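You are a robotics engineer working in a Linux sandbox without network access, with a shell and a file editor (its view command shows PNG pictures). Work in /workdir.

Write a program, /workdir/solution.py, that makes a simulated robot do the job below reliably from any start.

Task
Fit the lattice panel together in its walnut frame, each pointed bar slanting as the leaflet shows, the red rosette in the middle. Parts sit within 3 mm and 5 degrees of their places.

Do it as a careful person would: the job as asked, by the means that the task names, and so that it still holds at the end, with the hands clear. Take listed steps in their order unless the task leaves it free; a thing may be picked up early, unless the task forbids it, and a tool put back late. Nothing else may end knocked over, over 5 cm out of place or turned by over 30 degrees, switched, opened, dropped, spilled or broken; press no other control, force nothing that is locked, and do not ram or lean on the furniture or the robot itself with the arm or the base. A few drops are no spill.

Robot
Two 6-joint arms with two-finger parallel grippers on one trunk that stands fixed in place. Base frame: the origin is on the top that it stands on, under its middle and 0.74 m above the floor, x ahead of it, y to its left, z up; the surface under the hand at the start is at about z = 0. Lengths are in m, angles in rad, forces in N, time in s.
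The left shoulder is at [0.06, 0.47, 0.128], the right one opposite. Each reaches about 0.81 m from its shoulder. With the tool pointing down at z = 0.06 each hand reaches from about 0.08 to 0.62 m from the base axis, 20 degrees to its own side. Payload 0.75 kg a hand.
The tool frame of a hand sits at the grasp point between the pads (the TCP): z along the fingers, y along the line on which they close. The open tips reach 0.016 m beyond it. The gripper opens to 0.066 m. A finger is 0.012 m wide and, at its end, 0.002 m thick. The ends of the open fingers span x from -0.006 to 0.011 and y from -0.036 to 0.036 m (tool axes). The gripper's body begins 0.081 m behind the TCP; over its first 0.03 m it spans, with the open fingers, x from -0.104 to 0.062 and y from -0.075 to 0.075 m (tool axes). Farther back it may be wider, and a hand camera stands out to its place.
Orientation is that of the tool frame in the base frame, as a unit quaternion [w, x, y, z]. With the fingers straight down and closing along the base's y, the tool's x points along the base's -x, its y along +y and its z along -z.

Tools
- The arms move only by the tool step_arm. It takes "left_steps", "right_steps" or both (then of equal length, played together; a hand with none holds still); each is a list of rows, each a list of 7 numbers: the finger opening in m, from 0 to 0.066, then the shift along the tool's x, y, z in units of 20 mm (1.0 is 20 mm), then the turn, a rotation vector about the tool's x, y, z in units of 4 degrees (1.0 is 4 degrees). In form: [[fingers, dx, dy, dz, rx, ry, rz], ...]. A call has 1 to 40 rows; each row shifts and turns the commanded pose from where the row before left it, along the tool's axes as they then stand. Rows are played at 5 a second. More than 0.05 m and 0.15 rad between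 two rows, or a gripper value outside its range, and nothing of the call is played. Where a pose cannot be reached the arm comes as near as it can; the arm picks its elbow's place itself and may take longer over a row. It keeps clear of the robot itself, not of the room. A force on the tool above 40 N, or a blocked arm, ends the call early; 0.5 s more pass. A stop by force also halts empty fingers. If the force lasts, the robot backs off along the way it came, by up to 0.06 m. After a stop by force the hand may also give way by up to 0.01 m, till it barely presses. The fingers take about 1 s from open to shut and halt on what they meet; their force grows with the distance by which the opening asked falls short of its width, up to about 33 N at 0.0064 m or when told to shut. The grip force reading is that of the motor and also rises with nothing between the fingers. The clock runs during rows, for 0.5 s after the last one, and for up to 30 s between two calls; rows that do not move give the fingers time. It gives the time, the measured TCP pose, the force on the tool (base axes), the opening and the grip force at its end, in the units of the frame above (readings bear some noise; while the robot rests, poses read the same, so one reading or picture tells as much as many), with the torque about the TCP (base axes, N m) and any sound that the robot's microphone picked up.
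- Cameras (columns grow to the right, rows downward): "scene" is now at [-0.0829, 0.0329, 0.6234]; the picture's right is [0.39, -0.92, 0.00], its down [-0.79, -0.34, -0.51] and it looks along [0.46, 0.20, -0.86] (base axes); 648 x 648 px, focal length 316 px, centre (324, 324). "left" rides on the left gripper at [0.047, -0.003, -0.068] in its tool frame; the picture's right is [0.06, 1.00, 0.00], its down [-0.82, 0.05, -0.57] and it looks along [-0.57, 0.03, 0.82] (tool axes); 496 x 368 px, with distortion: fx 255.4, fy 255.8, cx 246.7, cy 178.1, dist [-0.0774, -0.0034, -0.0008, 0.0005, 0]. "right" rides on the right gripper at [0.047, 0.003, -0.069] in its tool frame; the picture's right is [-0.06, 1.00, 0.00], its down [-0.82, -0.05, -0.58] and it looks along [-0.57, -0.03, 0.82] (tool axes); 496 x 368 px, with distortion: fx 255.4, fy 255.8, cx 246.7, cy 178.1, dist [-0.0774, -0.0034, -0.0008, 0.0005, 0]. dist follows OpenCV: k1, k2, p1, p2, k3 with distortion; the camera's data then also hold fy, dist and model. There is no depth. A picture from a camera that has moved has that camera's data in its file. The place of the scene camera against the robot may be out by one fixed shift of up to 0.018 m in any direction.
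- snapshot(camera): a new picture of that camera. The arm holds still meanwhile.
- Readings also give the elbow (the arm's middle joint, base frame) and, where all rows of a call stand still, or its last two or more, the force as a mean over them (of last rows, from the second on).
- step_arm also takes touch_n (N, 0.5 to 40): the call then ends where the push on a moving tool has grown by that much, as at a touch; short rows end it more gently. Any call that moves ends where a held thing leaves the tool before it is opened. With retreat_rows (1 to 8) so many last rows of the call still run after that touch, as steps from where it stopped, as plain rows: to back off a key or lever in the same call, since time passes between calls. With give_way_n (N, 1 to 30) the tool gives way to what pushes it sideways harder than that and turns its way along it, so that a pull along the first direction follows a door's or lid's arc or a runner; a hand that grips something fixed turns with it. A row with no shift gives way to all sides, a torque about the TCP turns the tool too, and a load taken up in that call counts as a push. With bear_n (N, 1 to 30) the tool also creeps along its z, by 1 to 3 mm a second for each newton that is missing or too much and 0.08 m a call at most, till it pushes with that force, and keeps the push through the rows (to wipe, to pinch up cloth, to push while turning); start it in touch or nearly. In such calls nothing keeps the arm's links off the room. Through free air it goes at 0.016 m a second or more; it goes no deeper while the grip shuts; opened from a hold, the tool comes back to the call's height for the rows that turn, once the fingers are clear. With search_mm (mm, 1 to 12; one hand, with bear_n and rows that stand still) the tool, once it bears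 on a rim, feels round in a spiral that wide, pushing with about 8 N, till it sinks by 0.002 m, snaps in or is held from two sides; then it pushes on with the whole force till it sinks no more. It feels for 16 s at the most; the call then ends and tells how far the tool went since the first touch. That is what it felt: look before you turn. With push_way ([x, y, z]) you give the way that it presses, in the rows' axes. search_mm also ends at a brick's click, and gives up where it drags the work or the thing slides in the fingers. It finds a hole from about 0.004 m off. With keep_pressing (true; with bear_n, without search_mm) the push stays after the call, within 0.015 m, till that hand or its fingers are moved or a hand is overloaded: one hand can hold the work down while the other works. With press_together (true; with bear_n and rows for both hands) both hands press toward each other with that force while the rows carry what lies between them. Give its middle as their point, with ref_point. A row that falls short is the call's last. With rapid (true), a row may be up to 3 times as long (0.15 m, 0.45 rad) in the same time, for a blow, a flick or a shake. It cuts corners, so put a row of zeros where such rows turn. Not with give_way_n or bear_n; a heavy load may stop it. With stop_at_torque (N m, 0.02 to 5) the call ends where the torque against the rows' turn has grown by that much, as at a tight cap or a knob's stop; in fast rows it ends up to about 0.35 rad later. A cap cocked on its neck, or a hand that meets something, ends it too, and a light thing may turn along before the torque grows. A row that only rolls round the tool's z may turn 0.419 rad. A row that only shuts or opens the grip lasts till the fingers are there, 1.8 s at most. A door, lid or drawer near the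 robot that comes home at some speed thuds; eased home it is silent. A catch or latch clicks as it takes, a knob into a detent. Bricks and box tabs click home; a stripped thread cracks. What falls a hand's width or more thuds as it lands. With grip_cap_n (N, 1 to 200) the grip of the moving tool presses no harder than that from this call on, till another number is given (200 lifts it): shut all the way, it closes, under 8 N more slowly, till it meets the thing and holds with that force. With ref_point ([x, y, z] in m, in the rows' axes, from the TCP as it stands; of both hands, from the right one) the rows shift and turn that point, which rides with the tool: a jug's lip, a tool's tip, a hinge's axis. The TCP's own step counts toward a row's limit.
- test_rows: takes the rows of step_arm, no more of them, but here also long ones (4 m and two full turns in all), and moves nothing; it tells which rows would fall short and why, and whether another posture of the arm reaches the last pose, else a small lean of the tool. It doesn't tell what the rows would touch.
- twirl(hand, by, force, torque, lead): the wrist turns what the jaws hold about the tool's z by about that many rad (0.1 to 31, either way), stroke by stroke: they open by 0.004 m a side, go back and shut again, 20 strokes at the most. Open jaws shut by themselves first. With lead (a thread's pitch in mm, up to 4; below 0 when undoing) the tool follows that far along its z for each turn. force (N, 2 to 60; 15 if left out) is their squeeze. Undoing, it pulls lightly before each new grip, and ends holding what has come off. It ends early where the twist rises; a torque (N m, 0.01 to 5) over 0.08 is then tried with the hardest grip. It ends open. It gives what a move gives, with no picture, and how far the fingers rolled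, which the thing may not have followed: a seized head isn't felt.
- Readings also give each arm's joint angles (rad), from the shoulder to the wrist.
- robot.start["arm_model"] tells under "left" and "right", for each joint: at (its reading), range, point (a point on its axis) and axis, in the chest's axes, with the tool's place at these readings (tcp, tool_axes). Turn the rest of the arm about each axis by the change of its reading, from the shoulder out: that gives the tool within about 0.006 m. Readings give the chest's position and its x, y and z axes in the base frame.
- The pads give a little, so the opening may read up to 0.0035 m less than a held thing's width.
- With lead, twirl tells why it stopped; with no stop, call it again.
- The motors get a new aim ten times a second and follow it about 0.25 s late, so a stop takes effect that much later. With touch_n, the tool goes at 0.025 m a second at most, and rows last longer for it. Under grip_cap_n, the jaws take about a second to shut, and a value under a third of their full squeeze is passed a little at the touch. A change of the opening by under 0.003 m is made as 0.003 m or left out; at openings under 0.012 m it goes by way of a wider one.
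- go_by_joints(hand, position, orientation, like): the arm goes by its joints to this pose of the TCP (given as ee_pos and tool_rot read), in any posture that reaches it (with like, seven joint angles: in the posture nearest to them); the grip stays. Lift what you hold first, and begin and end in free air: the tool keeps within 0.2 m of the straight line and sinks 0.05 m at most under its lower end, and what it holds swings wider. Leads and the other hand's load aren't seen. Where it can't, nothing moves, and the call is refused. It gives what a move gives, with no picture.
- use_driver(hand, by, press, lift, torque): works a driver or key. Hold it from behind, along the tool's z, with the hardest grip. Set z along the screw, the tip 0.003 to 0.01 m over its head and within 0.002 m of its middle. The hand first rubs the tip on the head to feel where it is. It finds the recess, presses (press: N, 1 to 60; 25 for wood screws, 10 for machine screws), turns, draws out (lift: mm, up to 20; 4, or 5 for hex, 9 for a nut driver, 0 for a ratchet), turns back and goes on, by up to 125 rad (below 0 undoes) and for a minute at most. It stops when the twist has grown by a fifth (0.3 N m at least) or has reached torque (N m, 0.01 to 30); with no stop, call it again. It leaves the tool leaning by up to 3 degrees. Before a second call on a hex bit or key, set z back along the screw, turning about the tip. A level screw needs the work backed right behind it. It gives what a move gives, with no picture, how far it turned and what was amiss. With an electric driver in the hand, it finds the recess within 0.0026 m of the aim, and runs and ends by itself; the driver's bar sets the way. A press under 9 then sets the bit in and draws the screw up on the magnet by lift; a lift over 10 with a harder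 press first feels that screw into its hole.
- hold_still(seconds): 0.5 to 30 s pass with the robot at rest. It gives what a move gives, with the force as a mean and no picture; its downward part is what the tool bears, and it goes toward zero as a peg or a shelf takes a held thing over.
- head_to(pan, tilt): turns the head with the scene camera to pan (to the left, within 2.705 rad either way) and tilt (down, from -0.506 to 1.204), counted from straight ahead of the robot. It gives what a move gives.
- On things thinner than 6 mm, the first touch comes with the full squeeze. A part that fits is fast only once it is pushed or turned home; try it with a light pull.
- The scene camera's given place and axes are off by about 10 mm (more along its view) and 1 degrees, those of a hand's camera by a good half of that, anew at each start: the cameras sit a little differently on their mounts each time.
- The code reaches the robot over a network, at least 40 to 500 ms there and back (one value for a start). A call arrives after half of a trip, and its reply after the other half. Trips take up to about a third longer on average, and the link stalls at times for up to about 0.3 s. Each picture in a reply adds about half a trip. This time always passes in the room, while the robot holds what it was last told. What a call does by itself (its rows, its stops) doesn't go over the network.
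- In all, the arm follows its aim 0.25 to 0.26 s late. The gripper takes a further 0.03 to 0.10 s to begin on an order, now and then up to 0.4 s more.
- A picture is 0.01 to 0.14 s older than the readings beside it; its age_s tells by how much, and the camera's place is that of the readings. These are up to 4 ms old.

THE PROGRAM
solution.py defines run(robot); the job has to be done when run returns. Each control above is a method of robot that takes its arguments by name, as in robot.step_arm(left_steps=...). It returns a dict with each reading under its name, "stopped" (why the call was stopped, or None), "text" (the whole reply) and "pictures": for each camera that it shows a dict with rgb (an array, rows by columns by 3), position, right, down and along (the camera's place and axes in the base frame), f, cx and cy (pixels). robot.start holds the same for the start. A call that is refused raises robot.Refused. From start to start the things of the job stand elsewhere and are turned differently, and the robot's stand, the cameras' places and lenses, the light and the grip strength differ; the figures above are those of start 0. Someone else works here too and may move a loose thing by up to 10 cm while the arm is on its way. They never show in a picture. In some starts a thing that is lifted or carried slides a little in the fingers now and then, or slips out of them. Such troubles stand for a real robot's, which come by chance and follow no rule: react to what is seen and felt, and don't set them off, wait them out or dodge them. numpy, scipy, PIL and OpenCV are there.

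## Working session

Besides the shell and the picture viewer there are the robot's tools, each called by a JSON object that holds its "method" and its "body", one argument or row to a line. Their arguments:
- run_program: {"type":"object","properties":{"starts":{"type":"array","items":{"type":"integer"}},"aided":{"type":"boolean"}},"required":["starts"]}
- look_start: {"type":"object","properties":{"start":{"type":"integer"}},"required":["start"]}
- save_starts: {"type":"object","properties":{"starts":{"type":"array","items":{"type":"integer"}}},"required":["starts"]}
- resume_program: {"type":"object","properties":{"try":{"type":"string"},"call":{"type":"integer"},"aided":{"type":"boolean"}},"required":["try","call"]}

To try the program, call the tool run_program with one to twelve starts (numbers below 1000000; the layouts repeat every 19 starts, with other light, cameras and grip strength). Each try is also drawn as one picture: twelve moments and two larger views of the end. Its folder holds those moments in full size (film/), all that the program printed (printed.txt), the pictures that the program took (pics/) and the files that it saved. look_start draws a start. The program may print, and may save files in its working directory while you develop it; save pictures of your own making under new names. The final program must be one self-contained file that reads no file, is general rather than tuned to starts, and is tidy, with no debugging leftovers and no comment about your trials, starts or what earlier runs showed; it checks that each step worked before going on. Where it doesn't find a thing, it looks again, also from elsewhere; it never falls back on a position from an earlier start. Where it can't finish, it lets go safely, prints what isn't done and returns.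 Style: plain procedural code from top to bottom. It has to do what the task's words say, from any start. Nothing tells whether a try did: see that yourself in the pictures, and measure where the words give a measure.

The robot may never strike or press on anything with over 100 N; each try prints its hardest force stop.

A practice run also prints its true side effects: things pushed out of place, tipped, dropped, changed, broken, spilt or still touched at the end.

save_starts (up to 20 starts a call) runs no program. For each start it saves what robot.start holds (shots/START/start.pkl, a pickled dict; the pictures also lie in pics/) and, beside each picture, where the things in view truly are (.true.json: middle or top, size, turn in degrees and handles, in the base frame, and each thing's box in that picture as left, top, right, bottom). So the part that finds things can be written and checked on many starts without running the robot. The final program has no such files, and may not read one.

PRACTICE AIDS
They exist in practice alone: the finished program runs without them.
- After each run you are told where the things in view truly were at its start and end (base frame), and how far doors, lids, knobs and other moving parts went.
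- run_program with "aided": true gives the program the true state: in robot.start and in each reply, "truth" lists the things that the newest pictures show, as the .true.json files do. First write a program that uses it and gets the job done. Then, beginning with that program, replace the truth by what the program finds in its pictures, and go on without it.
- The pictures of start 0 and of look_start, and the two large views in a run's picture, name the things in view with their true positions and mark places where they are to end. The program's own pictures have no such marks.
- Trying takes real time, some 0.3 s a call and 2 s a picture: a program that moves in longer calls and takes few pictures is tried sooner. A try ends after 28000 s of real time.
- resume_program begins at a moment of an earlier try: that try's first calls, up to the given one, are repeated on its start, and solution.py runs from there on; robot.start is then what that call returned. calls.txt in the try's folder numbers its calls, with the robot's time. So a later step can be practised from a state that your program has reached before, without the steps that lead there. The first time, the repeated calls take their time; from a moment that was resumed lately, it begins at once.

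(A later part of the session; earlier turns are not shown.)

```bash
cd /workdir; cat src/e_plan.py src/x_debug.py; cat brief.py replay.py
```

```text
# ---------------------------------------------------------------- choosing grasps

PITCHES = np.radians([0, 12, -12, 23, -23, 33, -33])
ROLLS = np.radians([0, 10, -10, 20, -20])
# per sort: where the fingertips take hold, along it and above its middle, their opening, and its tilt on entering the frame
HOLDS = dict(strip=(0.07, -0.004, 0.026, 0.06), bar=(0, -0.004, 0.026, 0.12), rosette=(0, 0.002, OPEN, 0.17))
# per sort: how far its feet lie from its middle, along it and below it
FEET = dict(strip=(0.0965, 0.009), bar=(0.039, 0.009), rosette=(0.0195, 0.013))
TIP = placed([0.0035, 0, 0.016])


def grasp(sort, pitch, roll=0.0):
    """The tool's pose in a part's own axes; the camera is over the part's +x end."""
    along, height, opening, _ = HOLDS[sort]
    height += 0.005 * abs(np.sin(pitch)) + (0.5 if sort == 'rosette' else 0.25) * opening * abs(np.sin(roll))
    return placed([along, 0, height], turn([roll, 0, 0]) @ turn([0, pitch, 0]) @ DOWN) @ inv(TIP)


def headings(sort, T, ways):
    """The poses that are the same as T for a part of this sort; a round one is given in so many ways."""
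    n = ways if sort == 'rosette' else 2
    return np.array([T @ flat(0, 0, 0, 2 * np.pi * k / n) for k in range(n)])


def free_room(job, P, but=None):
    """How far points on the table lie from the frame and the loose parts."""
    things = [dict(kind='frame', T=job['frame'])] + [p for p in job['parts'] if p is not but]
    return np.min([footprint_distance(t['kind'], t['T'], P) for t in things], axis=0)


def picking(job, arm, part):
    """The strain of picking a part up, for each pitch of the tool; and the best heading and roll for each."""
    sort = SORT[part['kind']]
    poses = headings(sort, part['T'], 16)
    rolls = ROLLS[:1] if sort == 'rosette' else ROLLS
    Ts = poses[:, None, None] @ np.array([[grasp(sort, pitch, roll) for pitch in PITCHES] for roll in rolls])
    span = HOLDS[sort][2] / 2 + 0.005
    room = free_room(job, carried(Ts, [(x, y, 0.005) for x in (-0.005, 0.012) for y in (-span, span)]), part).min(-1)
    cost = strain(job, arm, Ts) + 8 * np.abs(rolls)[:, None] + np.maximum(0.004 - room, 0) / 0.001
    cost = cost.reshape(-1, len(PITCHES))
    return cost.min(0), [(poses[k // len(rolls)], rolls[k % len(rolls)]) for k in cost.argmin(0)]


def entering(job, arm, place, grasps):
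    """The strain of fitting a part into its place, by heading and grasp; and the headings."""
    sort = SORT[place['kind']]
    poses = headings(sort, place['T'], 4)
    stages = np.array([leaning(sort, -0.002, 0, 0.018, 0, 0), leaning(sort, 0.002, 0, 0, HOLDS[sort][3], 0)])
    return strain(job, arm, (job['frame'] @ poses)[None, :, None] @ stages[:, None, None] @ grasps).max(0), poses


def leaning(sort, back, side, sink, tilt, swing):
    """A part's pose against its seat: the foot of its leading end drawn back, aside and sunk below the strips' tops,
    and the rest tilted up and swung about that foot."""
    length, half = FEET[sort]
    return placed([length - back, side, 0.018 - half - sink], turn([0, 0, swing]) @ turn([0, tilt, 0])) @ placed([-length, 0, half])


def resting_spots(job, part):
    """Poses on the free table where a part could be set down to be gripped anew, and the strain for lack of room at each."""
    sort = SORT[part['kind']]
    _, length, width, height = OUTLINES[sort]
    along = HOLDS[sort][0]
    spots = np.array([flat(x, y, height / 2, yaw) for x in np.arange(0.13, 0.5, 0.025) for y in np.arange(-0.3, 0.31, 0.025)
                      for yaw in np.arange(6) * np.pi / 6])
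    reach = 0.036 if sort == 'rosette' else 0.018
    P = carried(spots, [(x, 0, 0) for x in np.linspace(-length, length, 9)] + [(x, y, 0) for x in (-along, along) for y in (-reach, reach)])
    room = np.minimum(free_room(job, P, part), easel_distance(job['easels'], P) - 0.01).min(-1)
    return spots[room > 0.012], np.maximum(0.03 - room[room > 0.012], 0) / 0.005


def handing_on(job, part, places, arm, grasps):
    """For each grasp, the least strain of setting the part down where some arm can take it on to one of the places, and that pose."""
    sort = SORT[part['kind']]
    spots, cramped = resting_spots(job, part)
    spots = np.stack([spots, spots @ flat(0, 0, 0, np.pi)])
    later = np.array([grasp(sort, pitch) for pitch in PITCHES])
    onward = np.full(spots.shape[1], np.inf)
    for other in job['arms'].values():
        fitting = np.min([entering(job, other, place, later)[0].min(0) for place in places], axis=0) + 4 * np.abs(PITCHES)
        onward = np.minimum(onward, (strain(job, other, spots[:, :, None] @ later).min(0) + fitting).min(-1, initial=np.inf))
    cost = (strain(job, arm, spots[:, :, None] @ grasps) + (onward + cramped)[:, None]).reshape(-1, len(grasps))
    if not len(cost):
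        return np.full(len(grasps), np.inf), [None] * len(grasps)
    return cost.min(0), spots.reshape(-1, 4, 4)[cost.argmin(0)]


def next_move(job, places):
    """Which loose part to take next, with which arm and pitch, and for which of the places; None if no part can be reached."""
    kind = places[0]['kind']
    parts = [p for p in job['parts'] if p['kind'] in (kind, SORT[kind])]
    arms = list(job['arms'].values())
    if not parts:
        return None
    grasps = np.array([grasp(SORT[kind], pitch) for pitch in PITCHES])
    picks = np.array([[picking(job, arm, part)[0] + 4 * np.abs(PITCHES) + 0.5 * arm['parked'] + 5 * part.get('misses', 0)
                       for arm in arms] for part in parts])
    fits = np.array([[entering(job, arm, place, grasps)[0].min(0) for arm in arms] for place in places])
    direct = picks[:, None] + fits[None]
    cost = np.minimum(direct.min((2, 3)), 12 + np.minimum(picks.min((1, 2))[:, None] + fits.min((1, 2)), 1000))
    for i, j in sorted(zip(*linear_sum_assignment(cost)), key=lambda pair: cost[pair]):
        ways, place = direct[i, j], places[j]
        if ways.min() > cost[i, j]:
            relayed = np.array([pick + handing_on(job, parts[i], [place], arm, grasps)[0] for pick, arm in zip(picks[i], arms)])
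            if relayed.min() + 4 < ways.min():
                ways = relayed
        if np.isfinite(ways.min()):
            a, p = np.unravel_index(ways.argmin(), ways.shape)
            note('move', kind, parts[i]['T'][:2, 3] * 1e3, '->', place['T'][:2, 3] * 1e3, arms[a]['hand'], 'pitch %.0f' % np.degrees(PITCHES[p]), 'cost %.1f direct %.1f' % (ways.min(), direct[i, j].min()))  #D
            return dict(part=parts[i], arm=arms[a], pitch=p, place=place, direct=ways.min() == direct[i, j].min())
    return None


import os, pickle, time
np.set_printoptions(precision=1, suppress=True, linewidth=190)
START = int(os.getcwd().split('start')[-1]) if 'start' in os.getcwd() else 0
LOG = []
DBG = dict(truth=None, time=0, n=0, reply=None)


def draw(view, *es, s=2):
    im = cv2.resize(view['rgb'].astype(np.uint8), None, fx=s, fy=s, interpolation=cv2.INTER_CUBIC)
    for e in [e for e in es if e is not None]:
        for uv, f, g, h in zip(e['uv'], e['found'], e['good'], e['hidden']):
            cv2.circle(im, tuple(int(round(v)) for v in (uv + 0.5) * s - 0.5), s // 2, (0, 255, 0) if g else (0, 0, 255) if h else (255, 0, 0) if f else (255, 0, 255), -1)
    return im


def note(*a):
    print("%4.0f" % DBG["time"], *a)


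def save(name, view, *es):
    DBG['n'] += 1
    cv2.imwrite('d%03d_%s.jpg' % (DBG['n'], name), draw(view, *es)[..., ::-1], [cv2.IMWRITE_JPEG_QUALITY, 80])


def guard(f, job):
    import traceback
    try:
        f(job)
    except Exception:
        print('CRASH', traceback.format_exc())


def mm(d):
    return np.r_[np.asarray(d[:3]) * 1e3, np.degrees(d[3:])]


def truth(name):
    return [t for t in DBG['truth'] or [] if name in t['name']]


class Spy:
    def __init__(self, robot):
        self.robot, self.start, self.Refused = robot, robot.start, robot.Refused
        DBG['truth'] = robot.start.get('truth')

    def __getattr__(self, name):
        def call(**kw):
            r = getattr(self.robot, name)(**kw)
            if r.get('truth'):
                DBG['truth'] = r['truth']
            if 'time' in r:
                DBG['time'] = r['time']
            if name == 'step_arm':
                DBG['reply'] = r
                extra = [l for l in r['text'].split('\n') if not l.startswith(('time', 'left_', 'right_', 'chest', 'head', 'left joints', 'right joints', 'truth', 'stops so far'))]
                if r['stopped'] or extra:
                    print('  t=%.0f' % DBG['time'], 'STOP' if r['stopped'] else 'note', r['stopped'], [x[:200] for x in extra[:3]])
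            LOG.append((name, kw, r))
            return r
        return call


def true_feet(job, arm, seat):
    fr = truth('lattice frame')
    ps = truth(dict(strip='maple', bar='oak bar', rosette='rosette')[SORT[arm['kind']]])
    if not fr or not ps:
        return ''
    F = flat(*fr[0]['centre'][:2], 0, np.radians(fr[0]['yaw']))
    F = F @ quarter_turn(F, job['frame'])
    c = (tool(arm) @ arm['held'])[:3, 3]
    p = min(ps, key=lambda t: np.linalg.norm(t['centre'] - c))
    return 'true %s tilt %s' % (apply(inv(F @ seat), p['centre']) * 1e3, p['tilt'])


def dump(job):
    print('\n' * 60)
    pickle.dump((job['robot'].start, LOG, {k: v for k, v in job.items() if k != 'robot'}), open('log.pkl', 'wb'))
import sys,re
for l in open(sys.argv[1]):
    l=l.rstrip()
    if not l or 'adjust' in l or 'locate' in l or 'notch' in l or 'width' in l and 'held' not in l or 'at grasp' in l: continue
    m=re.match(r'\s*(\d+)\s+feet (\[.*?\]) (\[.*?\]) slid (\[.*?\]) (\S+) (\S+) \S+ frame (\[.*?\]) (\S+ \S+) n (\d+) ?(.*)',l)
    if m:
        f=lambda s:[float(x) for x in s.strip('[]').split()]
        a,b,sl=f(m[2]),f(m[3]),f(m[4])
        t=re.search(r'\[(.*?)\] tilt (\d+)',m[10])
        print('%s  L %.1f %.1f %.1f  T %.1f %.1f  p %.1f s %s n%s %s'%(m[1],*a,b[1],b[2],sl[4],m[6],m[9],'true '+' '.join(t[1].split())+' '+t[2] if t else ''))
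    elif 'after' in l: print(l[:12],l[l.index('drift'):])
    else: print(l[:110])
"""Replays a logged run with the code that made it and stores the inputs of every look."""
import sys, pickle, copy, os, io, contextlib
run_dir, code = sys.argv[1], sys.argv[2]
G = {}
exec(open(code).read(), G)
np = G['np']
start, LOG, _ = pickle.load(open(run_dir + '/log.pkl', 'rb'))
class Fake:
    Refused = Exception
    def __init__(s): s.start = start; s.k = 0
    def __getattr__(s, name):
        def call(**kw):
            n, k, r = LOG[s.k]; s.k += 1
            assert n == name, (n, name, s.k)
            if name == 'snapshot': s.last = r
            return r
        return call
fake = Fake()
out = []
G['save'] = lambda *a, **k: None
G['dump'] = lambda job: None
look0 = G['look']
def look(job, arm):
    v = look0(job, arm)
    f = sys._getframe(1)
    out.append(dict(caller=f.f_code.co_name, pic=fake.last['pictures'][arm['hand']], truth=fake.last.get('truth'), T=v['T'], tool=G['tool'](arm), arm={k: copy.deepcopy(x) for k, x in arm.items() if k != 'sightings'},
                    frame=job['frame'], seen=job.get('seen'), places=copy.deepcopy(job['places']), seat=f.f_locals.get('seat'), part=copy.deepcopy(f.f_locals.get('part')), time=G['DBG']['time']))
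    return v
G['look'] = look
with contextlib.redirect_stdout(io.StringIO()):
    try: G['run'](fake)
    except Exception as e: sys.stderr.write('stopped %r\n' % e)
print(len(out), fake.k, len(LOG))
pickle.dump(out, open('data/%s.pkl' % os.path.basename(run_dir), 'wb'))
```

```bash
cd /workdir; cat src/f_place.py
```

```text
# ---------------------------------------------------------------- picking up and setting down

PAD = np.array([0.003, 0, 0.010])
FRESH = np.array([0.0015, 0.0015, 0.001, 0.015, 0.01, 0.012])
STEADY = np.array([0.0004, 0.0002, 0.0002, 0.002, 0.015, 0.002])
SLID = np.array([0.004, 0.0005, 0.004, 0.005, 0.08, 0.005])
SLIDES = [(0, 0), (0, -0.07), (0, 0.07), (0.005, 0), (0, -0.15), (0, 0.15), (0.01, 0)] + [(0, a * s) for a in (0.25, 0.4, 0.6, 0.85) for s in (-1, 1)]
WIDTHS = dict(strip=(0.004, 0.0105), bar=(0.004, 0.0105), rosette=(0.047, 0.058))


def backed(T, distance):
    return T @ placed([0, 0, -distance])


def notch_side(view, T):
    """Above 0 if a strip's notches are on top, below 0 if they are underneath: how much darker it is there than next to them."""
    near = np.sign(apply(inv(T), view['T'][:3, 3])[1])
    xs = np.array([-0.032, 0.032])[:, None] + np.r_[-0.003:0.003:5j, -0.015, -0.012, 0.012, 0.015]
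    darker = []
    for y, z in ((-0.002, 0.009), (0.004, -0.005)):
        uv = pixels(view, apply(T, np.stack(np.broadcast_arrays(xs, near * y, z), -1)))
        light = np.log(sample(view['rgb'], uv)[..., 0] + 8)
        in_sight = (sample(1 - view['fingers'][..., None], uv) > 0).all((1, 2))
        darker.append((np.minimum(light[:, 5:7].mean(1), light[:, 7:].mean(1)) - light[:, :5].mean(1))[in_sight].max(initial=0))
    note('notch %.2f %.2f' % tuple(darker), [t['tilt'] for t in truth('maple') if np.linalg.norm(t['centre'][:2] - T[:2, 3]) < 0.02])  #D
    return darker[0] - darker[1]


def locate(job, arm, part, half):
    """Looks at a loose part from close by and corrects its pose. False if it isn't there."""
    view = look(job, arm)
    sort, T = SORT[part['kind']], part['T']
    found = [P for _, P in find_things(view, sort, T[:2, 3], half, 0.0015, 0.4) if footprint_distance('frame', job['frame'], P[:3, 3]) > 0]
    for P in sorted(found, key=lambda P: np.linalg.norm(P[:2, 3] - T[:2, 3]))[:2]:
        bodies = [dict(shape=SHAPES['upper' if part['kind'] == 'strip' else part['kind']], T=P @ placed([along, 0, 0]),
                       sigma=np.array([0.008, 0.004, 0.0003, 0, 0, 0 if sort == 'rosette' else 0.06]))
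                  for along in ((0, 0.006, -0.006) if sort == 'strip' else (0,))]
        for body in bodies:
            body['e'] = fit(view, [body], (12, 6, 3, 2, 2))  #D
            fit(view, [body], (12, 6, 3, 2, 2))  #F
        body = max(bodies, key=lambda b: b['support'])
        note('locate', part['kind'], mm(gap(T, body['T'])), 'support %.2f met %.0f' % (body['support'], body['met']))  #D
        save('locate', view, body['e'])  #D
        if body['support'] > 0.6 and body['met'] > 8:
            part['T'] = body['T']
            side = notch_side(view, part['T']) if part['kind'] == 'strip' else 0
            if abs(side) > 0.25:
                part['kind'] = 'lower' if side > 0 else 'upper'
            return True
    save('notfound', view)  #D
    return False


def hold_on(job, move):
    """The tool's pose for gripping the move's part where it now lies; None if it is out of reach."""
    cost, ways = picking(job, move['arm'], move['part'])
    T, roll = ways[move['pitch']]
    return T @ grasp(SORT[move['part']['kind']], PITCHES[move['pitch']], roll) if np.isfinite(cost[move['pitch']]) else None


def held_body(arm, held, sigma):
    return dict(shape=SHAPES[arm['kind']], T=tool(arm) @ held, held=True, pivot=apply(inv(held), PAD),
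                sigma=sigma * [1, 1, 1, 1, 1, arm['kind'] != 'rosette'])


def see_held(arm, view, sigma, others=()):
    """Fits the held part to the view, also where it has slid or swung in the fingers, and takes note. False if it isn't seen."""
    best = held_body(arm, arm['held'], sigma)
    e = fit(view, [best, *others], (5, 3, 2) if sigma is STEADY else (16, 8, 4, 2, 2))  #D
    fit(view, [best, *others], (5, 3, 2) if sigma is STEADY else (16, 8, 4, 2, 2))  #F
    first = best['support']  #D
    usual, needed = arm['support'] if sigma is STEADY else 0.85, best['support'] + 0.05
    for down, swing_by in SLIDES:
        if best['support'] > (usual - 0.05 if abs(swing_by) < 0.2 else 0.65):
            break
        body = held_body(arm, placed(PAD + [0, 0, down], turn([0, swing_by, 0])) @ placed(-PAD) @ arm['held'], SLID)
        e2 = fit(view, [body, *others], (12, 6, 3, 2))  #D
        fit(view, [body, *others], (12, 6, 3, 2))  #F
        if body['support'] > max(best['support'], needed) and body['met'] > 8:
            best = body
            e = e2  #D
    DBG['held'] = e, 'slid %s %.2f %.2f %.0f' % (mm(twist_of(inv(tool(arm) @ arm['held']) @ best['T'])), first, best['support'], best['met'])  #D
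    if best['support'] < 0.45:
        return False
    arm.update(held=inv(tool(arm)) @ best['T'], support=max(best['support'], usual - 0.03 if sigma is STEADY else 0))
    arm['load'] = apply(arm['held'], SHAPES[arm['kind']]['points'][::25])
    return True


def holding(arm):
    low, high = WIDTHS[SORT[arm['kind']]]
    return arm['opening'] == 0 and low < arm['width'] < high


def let_go(job, arm):
    grip(job, arm, min(arm['width'] + (0.008 if arm['kind'] == 'rosette' else 0.013), OPEN), 2)
    arm['load'] = NOTHING
    glide(job, arm, [backed(tool(arm), 0.015)], touching=True, pace=0.005)
    glide(job, arm, [raised(tool(arm), 0.035)], OPEN)


def approach(job, move):
    """Brings the open hand over the move's part, by sight. The pose for gripping it, or None."""
    arm, part = move['arm'], move['part']
    over = backed(hold_on(job, move), 0.06)
    if part['kind'] == 'strip':
        sides = np.array([over @ placed([0, y * (-1) ** part['misses'], 0]) for y in (0.05, -0.05, 0.03, -0.03, 0)])
        over = sides[(strain(job, arm, sides) + [0, 1, 2, 3, 9]).argmin()]
    if not travel(job, arm, over, OPEN):
        return None
    if not locate(job, arm, part, 0.04):
        job['parts'] = [p for p in job['parts'] if p is not part]
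        return None
    if part['kind'] != move['place']['kind']:
        part['misses'] -= part['kind'] != 'strip'
        return None
    opening = HOLDS[SORT[part['kind']]][2]
    T = hold_on(job, move)
    for _ in range(4):
        if T is None:
            break
        over = backed(T, 0.03)
        far = np.linalg.norm(gap(tool(arm), over)[3:]) > 0.3
        if not (travel(job, arm, over, opening) if far else glide(job, arm, [over], opening)) or not locate(job, arm, part, 0.012):
            break
        T = hold_on(job, move)
        if T is not None and np.linalg.norm(gap(tool(arm), backed(T, 0.03)) * [1, 1, 1, 0.1, 0.1, 0.1]) < 0.006:
            return T
    return None


def fetch(job, move):
    """Finds the move's part, grips and lifts it. False if the hand is empty afterwards."""
    arm, part = move['arm'], move['part']
    part['misses'] = part.get('misses', 0) + 1
    T = approach(job, move)
    if T is None:
        return False
    if not glide(job, arm, [backed(T, 0.02), T], pace=0.007) or not settle(job, arm, T, 0.002, 2):
        glide(job, arm, [backed(T, 0.04)], touching=True)
        return False
    note('at grasp', mm(gap(tool(arm), T)), DBG['reply'][arm['hand'] + '_wrist_force'])  #D
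    T = tool(arm)
    grip(job, arm, 0.0)
    arm.update(kind=part['kind'], held=inv(grasp(SORT[part['kind']], PITCHES[move['pitch']])))
    note('width %.1f' % (arm['width'] * 1e3))  #D
    if not holding(arm):
        let_go(job, arm)
        return False
    glide(job, arm, [raised(T, 0.03)], pace=0.008)
    view = look(job, arm)
    if holding(arm) and see_held(arm, view, FRESH):
        note('held', DBG['held'][1], 'width %.1f' % (arm['width'] * 1e3))  #D
        save('held', view, DBG['held'][0])  #D
        job['parts'] = [p for p in job['parts'] if p is not part]
        return True
    note('NOT HELD', arm['width'], DBG.get('held', 'xx')[1])  #D
    save('notheld', view)  #D
    if holding(arm):
        glide(job, arm, [T], touching=True, pace=0.008)
        let_go(job, arm)
    return False


def set_down(job, arm, spot):
    """Stands the held part on the table at this pose. False if it didn't get there."""
    if spot is None or not travel(job, arm, raised(spot @ inv(arm['held']), 0.03)) or not holding(arm):
        return False
    see_held(arm, look(job, arm), STEADY)
    T = spot @ inv(arm['held'])
    if not glide(job, arm, [raised(T, 0.005)], pace=0.008):
        return False
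    glide(job, arm, [raised(T, -0.0015)], touching=True, pace=0.002)
    job['parts'].append(dict(kind=arm['kind'], T=level(tool(arm) @ arm['held'], spot[2, 3])))
    let_go(job, arm)
    return True


# ---------------------------------------------------------------- fitting

SEATED = np.array([0.0004, 0.0004, 0.0002, 0.01, 0.002, 0.004])
# per sort: how far the leading foot is drawn back for entering
BACK = dict(strip=0.002, bar=0.003, rosette=0.003)


def panel(job, T):
    """The frame at T and the parts in it, as bodies to be fitted."""
    return [dict(shape=SHAPES['frame'], T=T, sigma=np.array([0.004, 0.004, 0.002, 0.006, 0.006, 0.02]))] + [
        dict(shape=SHAPES[p['kind']], T=T @ p['T'], sigma=SEATED, rides=True, place=p) for p in job['places'] if p['done']]


def fixed(bodies):
    return [dict(shape=b['shape'], T=b['T']) for b in bodies]


def see_panel(job, view, others=()):
    """Fits the frame and the parts in it to the view, from its last pose or from anywhere near it. The bodies, or None."""
    best, support = None, 0
    for attempt in range(3):
        near = level(job['seen'], job['seen'][2, 3])
        if attempt == 2:
            for _, T in find_things(view, 'frame', near[:2, 3], 0.11, 0.003, 0.2)[:1]:
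                near = T @ quarter_turn(T, near)
        bodies = panel(job, near)
        e = fit(view, bodies + fixed(others), (24, 16, 10, 6, 3, 2) if attempt else (12, 6, 3, 2))  #D
        fit(view, bodies + fixed(others), (24, 16, 10, 6, 3, 2) if attempt else (12, 6, 3, 2))  #F
        share = sum(b['met'] for b in bodies) / (sum(b['shown'] for b in bodies) + 3)
        if attempt == 0:  #D
            DBG['panel'] = e, '%.2f %.0f' % (share, sum(b['met'] for b in bodies))  #D
        if share > support and bodies[0]['met'] > 10:
            best, support = bodies, share
            DBG['panel'] = e, '%.2f %.0f' % (share, sum(b['met'] for b in bodies)) + '*' * attempt  #D
        if support > 0.72:
            break
    if support < 0.55:
        note('NO PANEL', DBG['panel'][1])  #D
        save('nopanel', view, DBG['panel'][0])  #D
        return None
    job['seen'] = best[0]['T']
    if np.linalg.norm(job['seen'][:2, 3] - job['frame'][:2, 3]) > 0.015:
        note('FRAME MOVED', mm(gap(job['frame'], job['seen'])))  #D
        job['home'] = job['seen'][:2, 3]
    job['frame'] = level(job['seen'])
    return best


def feet(job, arm, seat):
    """How far the leading and the trailing foot of the held part lie from where they belong, in the seat's axes."""
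    length, half = FEET[SORT[arm['kind']]]
    points = np.array([[length, 0, -half], [-length, 0, -half]])
    return apply(inv(job['seen'] @ seat) @ tool(arm) @ arm['held'], points) - points


def watch(job, arm, seat):
    """Looks at the held part and the panel. Gives how far the part's feet are off, or None if either isn't seen."""
    if not holding(arm):
        return None
    view = look(job, arm)
    was = job['seen']  #D
    bodies = see_panel(job, view, [held_body(arm, arm['held'], STEADY)])
    if not see_held(arm, view, STEADY, fixed(bodies or [])) or bodies is None:
        note('NOT SEEN', DBG['held'][1])  #D
        save('lost', view, DBG['held'][0])  #D
        return None
    off = feet(job, arm, seat)
    save('watch', view, DBG['panel'][0], DBG['held'][0])  #D
    note('   feet', off[0] * 1e3, off[1] * 1e3, DBG['held'][1], 'frame', mm(twist_of(inv(was) @ job['seen']))[[0, 1, 2, 5]], DBG['panel'][1], 'n', DBG['n'], true_feet(job, arm, seat))  #D
    return off


def pose_for(job, arm, seat, *lean):
    return job['seen'] @ seat @ leaning(SORT[arm['kind']], *lean) @ inv(arm['held'])


def feel(job, arm, seat, leans, pace=0.002, touching=True):
    """Takes the held part through these poses against its seat and looks where its feet got to."""
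    moved = glide(job, arm, [pose_for(job, arm, seat, *lean) for lean in leans], touching=touching, pace=pace)
    return watch(job, arm, seat) if moved else None


def sweep(n, cycles):
    """Shares of a way, each with a swing to and fro that dies down at the end."""
    t = np.arange(1, n + 1) / n
    return zip(t, np.sin(2 * np.pi * cycles * t) * np.minimum(1, 3 * (1 - t)))


def lead_in(job, arm, seat):
    """Lowers the tilted part until its leading foot is in. Where its feet then are, or None."""
    sort = SORT[arm['kind']]
    back, tilt = BACK[sort], HOLDS[sort][3]
    note('  hover')  #D
    for _ in range(4):
        off = feel(job, arm, seat, [(back, 0, -0.005, tilt, 0)], 0.008, False)
        if off is None:
            return None
        if (np.abs(off[0] - [-back, 0, 0.023]) < [0.0015, 0.0015, 0.003]).all():
            break
    note('  lead')  #D
    if sort == 'strip':
        off = feel(job, arm, seat, [(back, 0, 0.002, tilt, 0)] + [(back, 0.0017 * w, 0.003 + 0.0045 * t, tilt + 0.03 * t, 0) for t, w in sweep(24, 2)])
    else:
        off = feel(job, arm, seat, [(back, 0, 0.008, tilt, 0)])
    if off is not None and off[0, 2] > 0.0128:
        note('  lead again')  #D
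        off = feel(job, arm, seat, [(back + 0.001, 0.002 * w, 0.007 + 0.002 * t, tilt + 0.03, 0) for t, w in sweep(16, 1.5)])
    return off if off is not None and off[0, 2] < 0.0135 else None


def trail_in(job, arm, seat, off, width):
    """Pushes the leading foot home and lowers the trailing one, which feels from side to side. Where the feet then are, or None."""
    length = 2 * FEET[SORT[arm['kind']]][0]
    sink = np.clip(0.018 - off[0, 2], 0.006, 0.008)
    poised = np.arcsin((sink + 0.003) / length)
    note('  home')  #D
    for _ in range(2):
        off = feel(job, arm, seat, [(sink * poised - 0.0014, 0, sink, poised, 0)], 0.0015)
        if off is None or off[0, 2] > 0.0145:
            return None
        if off[0, 0] > -0.0004 - sink * poised:
            break
    note('  trail')  #D
    back, side = min(-off[0, 0], sink * poised), np.clip(off[0, 1], -0.0005, 0.0005)
    return feel(job, arm, seat, [(back - (0.0006 + sink * poised) * t, side, sink + (0.009 - sink) * t, poised * (1 - t), width * w / length)
                                 for t, w in sweep(24, 2)])


def enter(job, arm, seat):
    """One go at putting the held part in, its leading foot first. True if both feet are in."""
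    off = lead_in(job, arm, seat)
    for width in (0.0017, 0.0025, 0.0032):
        if off is None or off[0, 2] > 0.0145:
            return False
        off = trail_in(job, arm, seat, off, width)
        if off is not None and off[:, 2].max() < 0.0128:
            return True
    return False


def bring_back(job, arm, seat):
    """The frame creeps as parts are pushed home; draws it back by the part that is now in it."""
    drift = job['frame'][:2, 3] - job['home']
    if np.linalg.norm(drift) > 0.006:
        note('  back', drift * 1e3)  #D
        shift = placed([*(-drift * min(1, 0.01 / np.linalg.norm(drift))), 0])
        glide(job, arm, [shift @ tool(arm)], touching=True, pace=0.002)
        job['seen'] = shift @ job['seen']
        watch(job, arm, seat)


def insert(job, arm, place):
    """Fits the held part into its place and lets go of it. False if it didn't go in."""
    sort = SORT[arm['kind']]
    job['seen'] = job['frame']
    for attempt in range(6):
        cost, seats = entering(job, arm, place, inv(arm['held'])[None])
        seat = seats[cost.argmin()]
        above = pose_for(job, arm, seat, BACK[sort], 0, -0.022, HOLDS[sort][3], 0)
        far = np.linalg.norm(gap(tool(arm), above) * [1, 1, 0, 0.06, 0.06, 0.06]) > 0.02
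        if not np.isfinite(cost.min()) or (far and not travel(job, arm, above)) or watch(job, arm, seat) is None:
            return False
        if np.abs(feet(job, arm, seat)[:, :2]).max() < 0.015 and enter(job, arm, seat):
            break
        note('  RETRY')  #D
        glide(job, arm, [raised(tool(arm), max(0.04 - feet(job, arm, seat)[:, 2].min(), 0))], touching=True, pace=0.005)
    else:
        return False
    note('  down')  #D
    middle = np.clip(feet(job, arm, seat).mean(0), -0.0005, 0.0005)
    off = feel(job, arm, seat, [(-middle[0], middle[1], 0.0135, 0, 0)])
    if off is not None:
        bring_back(job, arm, seat)
    if holding(arm):
        middle = np.clip(feet(job, arm, seat).mean(0), -0.0005, 0.0005)
        glide(job, arm, [pose_for(job, arm, seat, -middle[0], middle[1], 0.015 if sort == 'rosette' else 0.017, 0, 0)], touching=True, pace=0.002)
    note('  release', feet(job, arm, seat)[:, 2] * 1e3)  #D
    let_go(job, arm)
    place['done'] = True
    view = look(job, arm)
    bodies = see_panel(job, view)
    save('after', view, DBG['panel'][0])  #D
    note('  after', bodies and ' '.join('%.2f/%.0f' % (b['support'], b['met']) for b in bodies), 'drift', (job['frame'][:2, 3] - job['home']) * 1e3)  #D
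    return True


def assemble(job):
    job['home'] = job['frame'][:2, 3]
    for kind in ('lower', 'upper', 'rosette', 'bar'):
        surveys = 0
        for _ in range(40):
            places = [p for p in job['places'] if p['kind'] == kind and not p['done']]
            if not places:
                break
            move = next_move(job, places)
            if move is None:
                surveys += 1
                if surveys > 3:
                    return
                survey(job, 0.55 - 0.05 * surveys)
                continue
            arm = move['arm']
            if not fetch(job, move) or (move['direct'] and insert(job, arm, move['place'])):
                continue
            if holding(arm):
                note('SET DOWN', move['direct'])  #D
                set_down(job, arm, handing_on(job, dict(kind=kind), [move['place']], arm, inv(arm['held'])[None])[1][0])
            if arm['opening'] == 0:
                note('LOST', arm['width'])  #D
                save('lost', look(job, arm))  #D
                if holding(arm):
                    return
                arm['load'] = NOTHING
                survey(job)
        else:
            return


def run(robot):
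    robot = Spy(robot)  #D
    job = begin(robot)
    DBG['job'] = job  #D
    if job['ready']:
        guard(assemble, job)  #D
        assemble(job)  #F
    note('done', [int(p['done']) for p in job['places']])  #D
    for arm in job['arms'].values():
        park(job, arm)
    dump(job)  #D
```

```bash
cd /workdir; python3 brief.py runs/014_start111/printed.txt | head -230
```

```text
  68 shifts [array([-0.3, -0.1,  0.3, -0. ,  0. , -0. ]), array([-0.3,  0. ,  0.3,  0. ,  0. , -0. ]), array([
  68 slants 6 [ 6.7  6.9 -4.7 -6.6 -0.5 -6.2 -5.2  4.8  4.1] ['strip', 'strip', 'strip', 'strip', 'bar', 'bar'
  68 move lower [302.5 204.5] -> [32.  0.] left pitch 0 cost 0.5 direct 0.5
  88 held slid [ 0.8 -0.   0.9  0.1  0.3  0. ] 0.97 0.97 57 width 6.7
92  L -1.0 -2.8 39.7  T -0.5 50.6  p -0.0 s 0.94 n4 true -0.2 -1.5 45.7 3
  92   hover
93  L -2.4 0.5 20.7  T -0.9 31.5  p -0.0 s 0.97 n5 true -1.3 -0.7 26.7 3
  93   lead
100  L -2.5 0.5 8.1  T 2.1 24.4  p -0.0 s 0.99 n6 true -1.7 1.2 16.7 5
 100   home
101  L -0.2 0.4 10.1  T 1.1 21.9  p 0.3 s 0.98 n7 true -0.1 0.6 15.7 3
 101   trail
107  L 0.2 -0.1 10.7  T 0.6 10.3  p -0.3 s 0.99 n8 true -0.1 0.6 10.7 0
 107   down
109  L 0.1 0.4 5.4  T 0.1 5.9  p -0.0 s 0.99 n9 true -0.1 0.6 5.7 0
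 110   release [1.2 0.9]
 114   after drift [-2.1  1.8]
 114 move lower [458.5 291.5] -> [-32.   0.] left pitch 0 cost 0.0 direct 0.0
 118 move lower [335.5 345.5] -> [-32.   0.] left pitch 0 cost 0.0 direct 0.0
 121 move lower [365.5 399.5] -> [-32.   0.] left pitch 0 cost 0.0 direct 0.0
 131 held slid [ 0.1  0.4  0.4 -0.2  0.4 -0.3] 0.95 0.95 56 width 6.7
136  L 0.6 0.1 39.1  T -0.8 48.0  p -0.0 s 0.99 n16 true 1.1 -0.4 43.7 2
 136   hover
137  L -3.5 -1.4 22.7  T -0.1 34.9  p 0.0 s 0.99 n17 true -1.9 -0.9 28.7 3
 137   lead
144  L -1.4 -0.1 8.3  T -0.7 25.2  p -0.0 s 0.95 n18 true 1.1 -0.4 16.7 5
 144   home
145  L -0.0 -0.4 9.7  T -0.8 20.6  p -0.0 s 0.97 n19 true 2.1 -0.3 15.7 3
 145   trail
151  L 0.3 -0.2 8.9  T -0.5 10.9  p 0.6 s 0.99 n20 true 0.5 -0.4 9.7 0
 151   down
153  L -0.3 -0.5 4.2  T -0.4 4.6  p 0.0 s 0.99 n21 true -0.6 0.4 4.7 0
 154   release [0.9 0.5]
 158   after drift [1.5 0.7]
 158 move upper [454.8 289.7] -> [ 0. 32.] left pitch 0 cost 0.0 direct 0.0
 170 held slid [ -0.1  -0.1 -11.6   0.   -6.1   0.2] 0.57 0.99 31 width 6.7
174  L -2.9 -4.4 36.7  T -5.2 48.4  p -0.0 s 0.99 n26 true -1.8 -3.9 42.7 177
 174   hover
175  L -3.5 2.1 25.7  T 1.7 39.0  p 0.0 s 0.97 n27 true -2.8 2.1 32.7 177
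177  L -2.9 1.6 23.2  T 1.7 36.5  p 0.0 s 0.96 n28 true -1.7 1.2 29.7 177
178  L -0.9 0.0 21.0  T 0.1 31.6  p -0.0 s 0.93 n29 true -0.5 0.4 26.7 177
 178   lead
184  L -3.3 1.1 12.8  T 1.4 30.2  p -0.3 s 0.92 n30 true -0.5 0.4 21.7 175
 184   home
186  L -0.1 0.3 13.2  T 0.7 23.5  p 0.0 s 0.91 n31 true 1.6 -0.2 18.7 177
 186   trail
192  L 0.0 0.0 10.1  T 0.4 11.9  p 0.3 s 0.85 n32 true 1.6 -0.2 11.7 180
 192   down
194  L -0.9 0.2 5.6  T 0.2 6.7  p 0.4 s 0.86 n33 true 0.6 -0.4 5.7 179
 195   release [5.3 6.6]
 200   after drift [ 2.2 -0.6]
 200 move upper [333.9 345.5] -> [  0. -32.] left pitch 0 cost 0.0 direct 0.0
 209 held slid [-0.2  0.6  1.1 -0.   0.6 -0.5] 0.98 0.98 29 width 6.7
214  L -1.0 -3.6 36.6  T -4.5 49.1  p 0.0 s 0.91 n38 true 0.1 -3.6 43.7 177
 214   hover
215  L -5.7 1.5 24.5  T 1.6 36.5  p -0.1 s 0.92 n39 true -4.9 1.7 30.7 177
217  L -4.5 -0.5 22.2  T -0.3 33.3  p -0.1 s 0.92 n40 true -3.6 -0.1 27.7 177
218  L -3.9 -1.2 19.5  T -0.9 30.6  p 0.0 s 0.84 n41 true -3.4 -1.1 25.7 177
219  L -1.9 -0.4 21.4  T -1.6 21.8  p -3.3 s 0.84 n42 true -1.4 -0.8 22.7 180
 219   lead
226  L -1.9 -0.2 10.0  T -0.8 28.6  p 0.3 s 0.84 n43 true -0.5 -0.6 19.7 175
 226   home
228  L -0.2 0.1 12.2  T -0.9 23.8  p -0.0 s 0.77 n44 true 0.5 -0.4 18.7 177
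 228   trail
234  L -0.2 0.7 12.4  T 0.7 14.2  p 0.1 s 0.86 n45 true 0.4 0.6 13.7 180
 234   home
236  L -0.2 -0.1 11.5  T -0.9 20.8  p -0.1 s 0.80 n46 true 0.5 -0.4 16.7 178
 236   trail
242  L -0.7 1.3 13.3  T 0.9 13.5  p -0.2 s 0.88 n47 true 0.2 1.5 14.7 180
 242   home
244  L -1.0 0.2 12.2  T -0.8 21.7  p -0.0 s 0.80 n48 true 0.5 -0.4 17.7 177
246  L -0.4 0.2 12.0  T -0.3 23.1  p 0.3 s 0.79 n49 true 0.5 -0.4 17.7 177
 246   trail
252  L -0.6 0.7 12.7  T 0.4 13.9  p 0.1 s 0.83 n50 true -0.2 1.4 13.7 180
 252   RETRY
254  L -0.7 0.9 36.7  T 0.2 37.2  p -0.0 s 0.84 n51 true -0.2 1.4 37.7 180
 254   hover
256  L -1.4 2.4 20.6  T 1.6 29.9  p -0.4 s 0.80 n52 true -0.4 2.4 26.7 177
257  L -2.5 0.7 22.5  T 0.0 37.1  p 0.7 s 0.82 n53 true -1.1 0.2 29.7 176
 257   lead
263  L -2.5 -0.4 10.8  T -0.6 28.3  p -0.3 s 0.79 n54 true -1.1 0.2 19.7 175
 263   home
265  L 0.0 0.2 13.1  T -1.0 24.6  p 0.1 s 0.77 n55 true 1.5 -0.3 19.7 177
 265   trail
271  L -0.3 1.2 13.4  T 1.4 14.9  p -0.1 s 0.84 n56 true 0.8 1.5 14.7 179
 271   home
273  L -0.3 -0.4 11.0  T -0.7 21.2  p 0.1 s 0.81 n57 true 1.1 -0.4 16.7 178
 273   trail
279  L -0.2 1.7 13.1  T 2.0 15.7  p 0.0 s 0.83 n58 true 0.2 1.5 14.7 180
 279   home
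281  L -0.1 -0.4 11.2  T -0.8 21.5  p 0.1 s 0.74 n59 true 1.5 -0.3 16.7 178
 281   trail
287  L -0.3 1.1 12.7  T -0.4 12.8  p -0.2 s 0.88 n60 true -0.6 0.4 13.7 179
 287   RETRY
289  L 0.3 0.1 40.0  T -1.8 40.7  p 0.1 s 0.87 n61 true 0.5 -0.4 40.7 179
 289   hover
290  L -1.9 0.0 23.9  T 1.1 34.0  p -0.7 s 0.86 n62 true -1.6 0.2 30.7 177
 290   lead
297  L -1.4 -0.5 10.1  T -0.6 30.1  p 0.6 s 0.80 n63 true 0.5 -0.4 20.7 174
 297   home
300  L -0.2 -0.5 10.9  T -1.3 24.0  p 0.3 s 0.73 n64 true 0.7 -1.4 17.7 177
 300   trail
306  L -0.8 0.3 9.3  T 0.1 11.7  p 0.4 s 0.87 n65 true -0.6 0.4 10.7 180
 306   down
307  L -1.1 0.2 6.3  T 0.1 6.2  p -0.3 s 0.85 n66 true -0.6 0.4 6.7 179
 309   release [4.7 6.1]
 313   after drift [ 1.9 -1.7]
 313 move rosette [164.5 333.5] -> [0. 0.] left pitch 0 cost 0.0 direct 0.0
 324 held slid [-0.7  0.1 -0.1  0.2 -0.4  0. ] 0.93 0.93 89 width 53.6
328  L 2.1 3.8 33.0  T 3.7 40.3  p 0.8 s 0.98 n71 true 5.9 357.2 -6.3 0
 328   hover
330  L -1.8 -2.2 23.4  T -2.4 29.8  p 0.0 s 0.96 n72 true 5.9 357.2 -6.3 0
331  L -2.6 0.7 19.7  T 0.7 26.3  p -0.0 s 0.99 n73 true 5.9 357.2 -6.3 0
332  L -3.2 1.6 20.3  T 1.7 26.9  p 0.0 s 0.99 n74 true 5.9 357.2 -6.3 0
334  L -3.1 -2.2 23.1  T -2.4 29.6  p 0.0 s 0.93 n75 true 5.9 357.2 -6.3 0
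 334   lead
336  L -2.9 1.0 10.0  T 1.0 16.5  p -0.0 s 0.98 n76 true 5.9 357.2 -6.3 0
 336   home
339  L -1.2 -1.4 12.8  T -1.2 23.7  p 0.0 s 0.92 n77 true 4.4 -0.7 19.7 16
 339   trail
349  L 0.4 1.0 6.0  T 1.1 6.2  p -0.1 s 0.98 n78 true -0.2 1.4 7.7 0
 349   down
350  L 0.8 0.5 3.8  T 0.3 3.8  p -0.0 s 0.94 n79 true 0.6 0.8 5.7 0
 351   release [3.5 3.5]
 354   after drift [ 1.5 -1.3]
 354 move bar [ 137. -258.] -> [-64. -64.] right pitch 0 cost 0.5 direct 0.5
 369 held slid [1.9 0.3 0.3 0.1 0.2 0.3] 0.91 0.91 45 width 6.7
374  L -5.3 -3.3 34.7  T -3.2 43.4  p -0.2 s 0.88 n84 true -3.5 -3.5 39.7 7
 374   hover
375  L -5.8 1.9 24.3  T 1.9 33.8  p 0.1 s 0.88 n85 true -3.7 1.5 29.7 7
376  L -5.0 0.6 21.1  T 0.7 30.3  p -0.0 s 0.84 n86 true -3.5 0.1 25.7 7
378  L -5.6 -1.2 21.5  T -1.1 31.0  p -0.1 s 0.86 n87 true -3.2 -1.2 26.7 7
379  L -4.2 -1.0 23.3  T -1.0 32.2  p -0.1 s 0.86 n88 true -1.8 -1. 27.7 7
 379   lead
381  L -5.3 -0.1 12.4  T -0.2 22.1  p 0.1 s 0.92 n89 true -2.6 -0.4 17.7 7
 381   home
383  L -0.8 -1.1 11.7  T -1.4 20.6  p 0.1 s 0.93 n90 true 1.2 -1.9 16.7 7
 383   trail
389  L -0.5 -0.3 10.4  T -0.1 10.5  p -0.1 s 0.97 n91 true -0.4 -0.8 10.7 0
 389   down
390  L -0.9 0.3 6.9  T 0.3 6.9  p -0.1 s 0.94 n92 true -0.4 -0.8 6.7 0
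 392   release [3.2 3.3]
 396   after drift [ 1.5 -1.2]
 396 move bar [ 317. -279.] -> [  0. -64.] right pitch 0 cost 0.2 direct 0.2
 407 held slid [1.8 0.3 1.1 0.7 0.4 0.8] 0.91 0.91 44 width 6.7
411  L 1.8 0.0 32.2  T 0.2 40.6  p 0.7 s 0.89 n97 true 2.7 0.5 36.7 5
 411   hover
413  L -5.7 0.3 23.1  T 0.9 33.3  p 0.3 s 0.89 n98 true -5.4 1.3 28.7 6
414  L -8.4 -2.4 28.7  T -2.2 38.9  p -0.2 s 0.88 n99 true -7.6 -2. 34.7 6
415  L -8.7 -2.6 25.9  T -2.2 36.5  p 0.0 s 0.89 n100 true -7.6 -2. 31.7 7
416  L -7.2 -0.9 25.3  T -0.7 35.6  p 0.0 s 0.87 n101 true -6.5 -0.4 30.7 6
 416   lead
419  L -2.4 -2.0 8.9  T -1.7 22.3  p 3.0 s 0.86 n102 true -2.1 -1. 15.7 6
 419   home
421  L -1.3 -0.5 9.4  T -0.4 21.1  p 0.2 s 0.84 n103 true -1.5 -0.2 15.7 4
 421   trail
427  L -3.8 -2.3 16.5  T -1.9 18.8  p 0.8 s 0.88 n104 true -4.9 -1.5 18.7 2
 427   RETRY
429  L -5.2 -2.0 36.0  T -1.7 37.9  p 0.1 s 0.94 n105 true -6.5 -0.4 37.7 2
 429   hover
431  L -3.2 0.6 18.0  T 0.2 27.0  p 0.1 s 0.93 n106 true -3.1 0.9 22.7 4
432  L -2.1 -0.6 20.9  T -0.7 30.1  p 0.0 s 0.93 n107 true -2.3 0.4 25.7 4
 432   lead
434  L -5.2 -1.3 13.9  T -1.2 21.7  p -1.1 s 0.90 n108 true -4.3 -0.7 17.7 4
 434   lead again
439  L -6.2 -0.5 10.4  T -0.2 22.1  p -0.7 s 0.92 n109 true -5.1 -0.1 16.7 8
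 439   home
441  L -0.6 0.9 11.4  T 1.2 21.5  p -0.4 s 0.90 n110 true 0.2 2.3 16.7 7
 441   trail
447  L -1.3 -0.5 15.1  T 0.1 15.4  p -0.2 s 0.91 n111 true -2.3 0.4 15.7 1
 447   RETRY
449  L -2.9 -1.1 41.5  T -0.1 42.1  p 0.2 s 0.93 n112 true -3.7 0.1 42.7 1
 449   hover
450  L -3.6 0.3 24.7  T 0.4 34.1  p -0.1 s 0.94 n113 true -3.1 0.9 29.7 6
 450   lead
453  L -3.6 -0.5 14.0  T -0.3 24.2  p -0.0 s 0.92 n114 true -2.3 0.4 18.7 7
 453   lead again
458  L -5.0 -1.2 10.0  T -1.0 22.5  p 0.0 s 0.92 n115 true -4.3 -0.7 16.7 9
 458   home
460  L 0.3 0.1 10.8  T 0.2 21.5  p -0.2 s 0.90 n116 true 2.7 0.5 15.7 8
 460   trail
465  L 0.8 -0.1 13.0  T 0.5 13.4  p -0.5 s 0.85 n117 true 0.7 -0.5 13.7 1
 465   home
469  L 0.4 0.2 12.5  T 0.4 21.9  p 0.2 s 0.87 n118 true 2.1 -0.3 16.7 7
 469   trail
476  L 0.4 -0.2 13.0  T 0.1 13.7  p -0.3 s 0.83 n119 true 0.5 0.9 13.7 1
 476   home
479  L 0.4 0.2 12.4  T 0.3 22.1  p 0.1 s 0.87 n120 true 1.3 0.3 17.7 7
 479   trail
488  L 0.9 -0.1 13.1  T 0.5 14.0  p -0.3 s 0.87 n121 true 0.7 -0.5 13.7 2
 488   RETRY
490  L 1.4 1.6 38.1  T 2.6 38.9  p -0.0 s 0.91 n122 true 1. 1.7 38.7 2
 490   hover
492  L -1.3 0.3 22.3  T 0.4 32.3  p 0.2 s 0.96 n123 true -0.1 0. 27.7 8
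493  L -4.2 0.3 26.7  T 0.3 36.9  p 0.1 s 0.95 n124 true -2.9 -0.4 31.7 8
494  L -3.9 -1.5 22.7  T -1.3 32.6  p 0.0 s 0.92 n125 true -2.6 -1.8 26.7 7
 494   lead
497  L -4.2 -1.5 9.1  T -1.2 18.3  p -0.2 s 0.94 n126 true -3.5 -1.3 13.7 7
 497   home
498  L -1.3 -1.4 8.2  T -1.1 19.1  p 0.2 s 0.89 n127 true 0.1 -1.4 12.7 8
 498   trail
505  L -1.5 -0.6 15.3  T -0.2 15.7  p -0.2 s 0.93 n128 true -1.5 -0.2 15.7 1
 505   RETRY
507  L -1.4 -0.9 39.8  T -0.4 39.4  p -0.2 s 0.91 n129 true -2.1 -1. 39.7 1
 507   hover
508  L -3.5 -0.4 22.0  T -0.4 31.1  p 0.2 s 0.93 n130 true -2.9 -0.4 26.7 7
 508   lead
510  L -3.7 -1.4 11.3  T -1.1 20.6  p -0.1 s 0.94 n131 true -3.5 -1.3 15.7 7
 510   home
512  L -0.2 -0.8 11.1  T -0.5 21.4  p 0.2 s 0.90 n132 true 0.7 -0.5 15.7 8
 512   trail
518  L 0.2 -1.0 13.6  T -0.3 17.2  p 1.5 s 0.90 n133 true -1.5 -0.2 14.7 2
 518   home
521  L 0.9 0.6 15.2  T 0.5 19.3  p -3.9 s 0.86 n134 true 1.3 0.3 15.7 6
 521   RETRY
523  L 0.8 0.0 40.4  T -0.0 45.4  p 0.4 s 0.93 n135 true 1.3 0.3 41.7 6
 523   hover
524  L -3.3 -0.9 22.9  T -1.1 32.5  p 0.1 s 0.93 n136 true -2.1 -1. 25.7 9
 524   lead
527  L -3.1 0.3 8.2  T 0.7 18.3  p 0.2 s 0.92 n137 true -2.3 0.4 11.7 10
 527   home
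528  L -0.6 0.5 9.3  T 0.9 20.5  p -0.2 s 0.87 n138 true 1.3 0.3 12.7 11
 528   trail
535  L 0.5 -0.2 9.5  T 0.6 9.6  p -0.2 s 0.86 n139 true -0.1 0. 7.7 3
 535   down
536  L -0.1 -0.7 4.3  T 0.0 4.7  p 0.0 s 0.89 n140 true -0.7 -0.8 3.7 3
 538   release [2.7 2.6]
 541   after drift [ 1.1 -1.5]
 541 move bar [ 356. -156.] -> [ 64. -64.] right pitch 12 cost 0.8 direct 0.8
 550 held slid [0.9 0.2 0.2 0.6 0.2 0.4] 0.86 0.86 43 width 6.7
```

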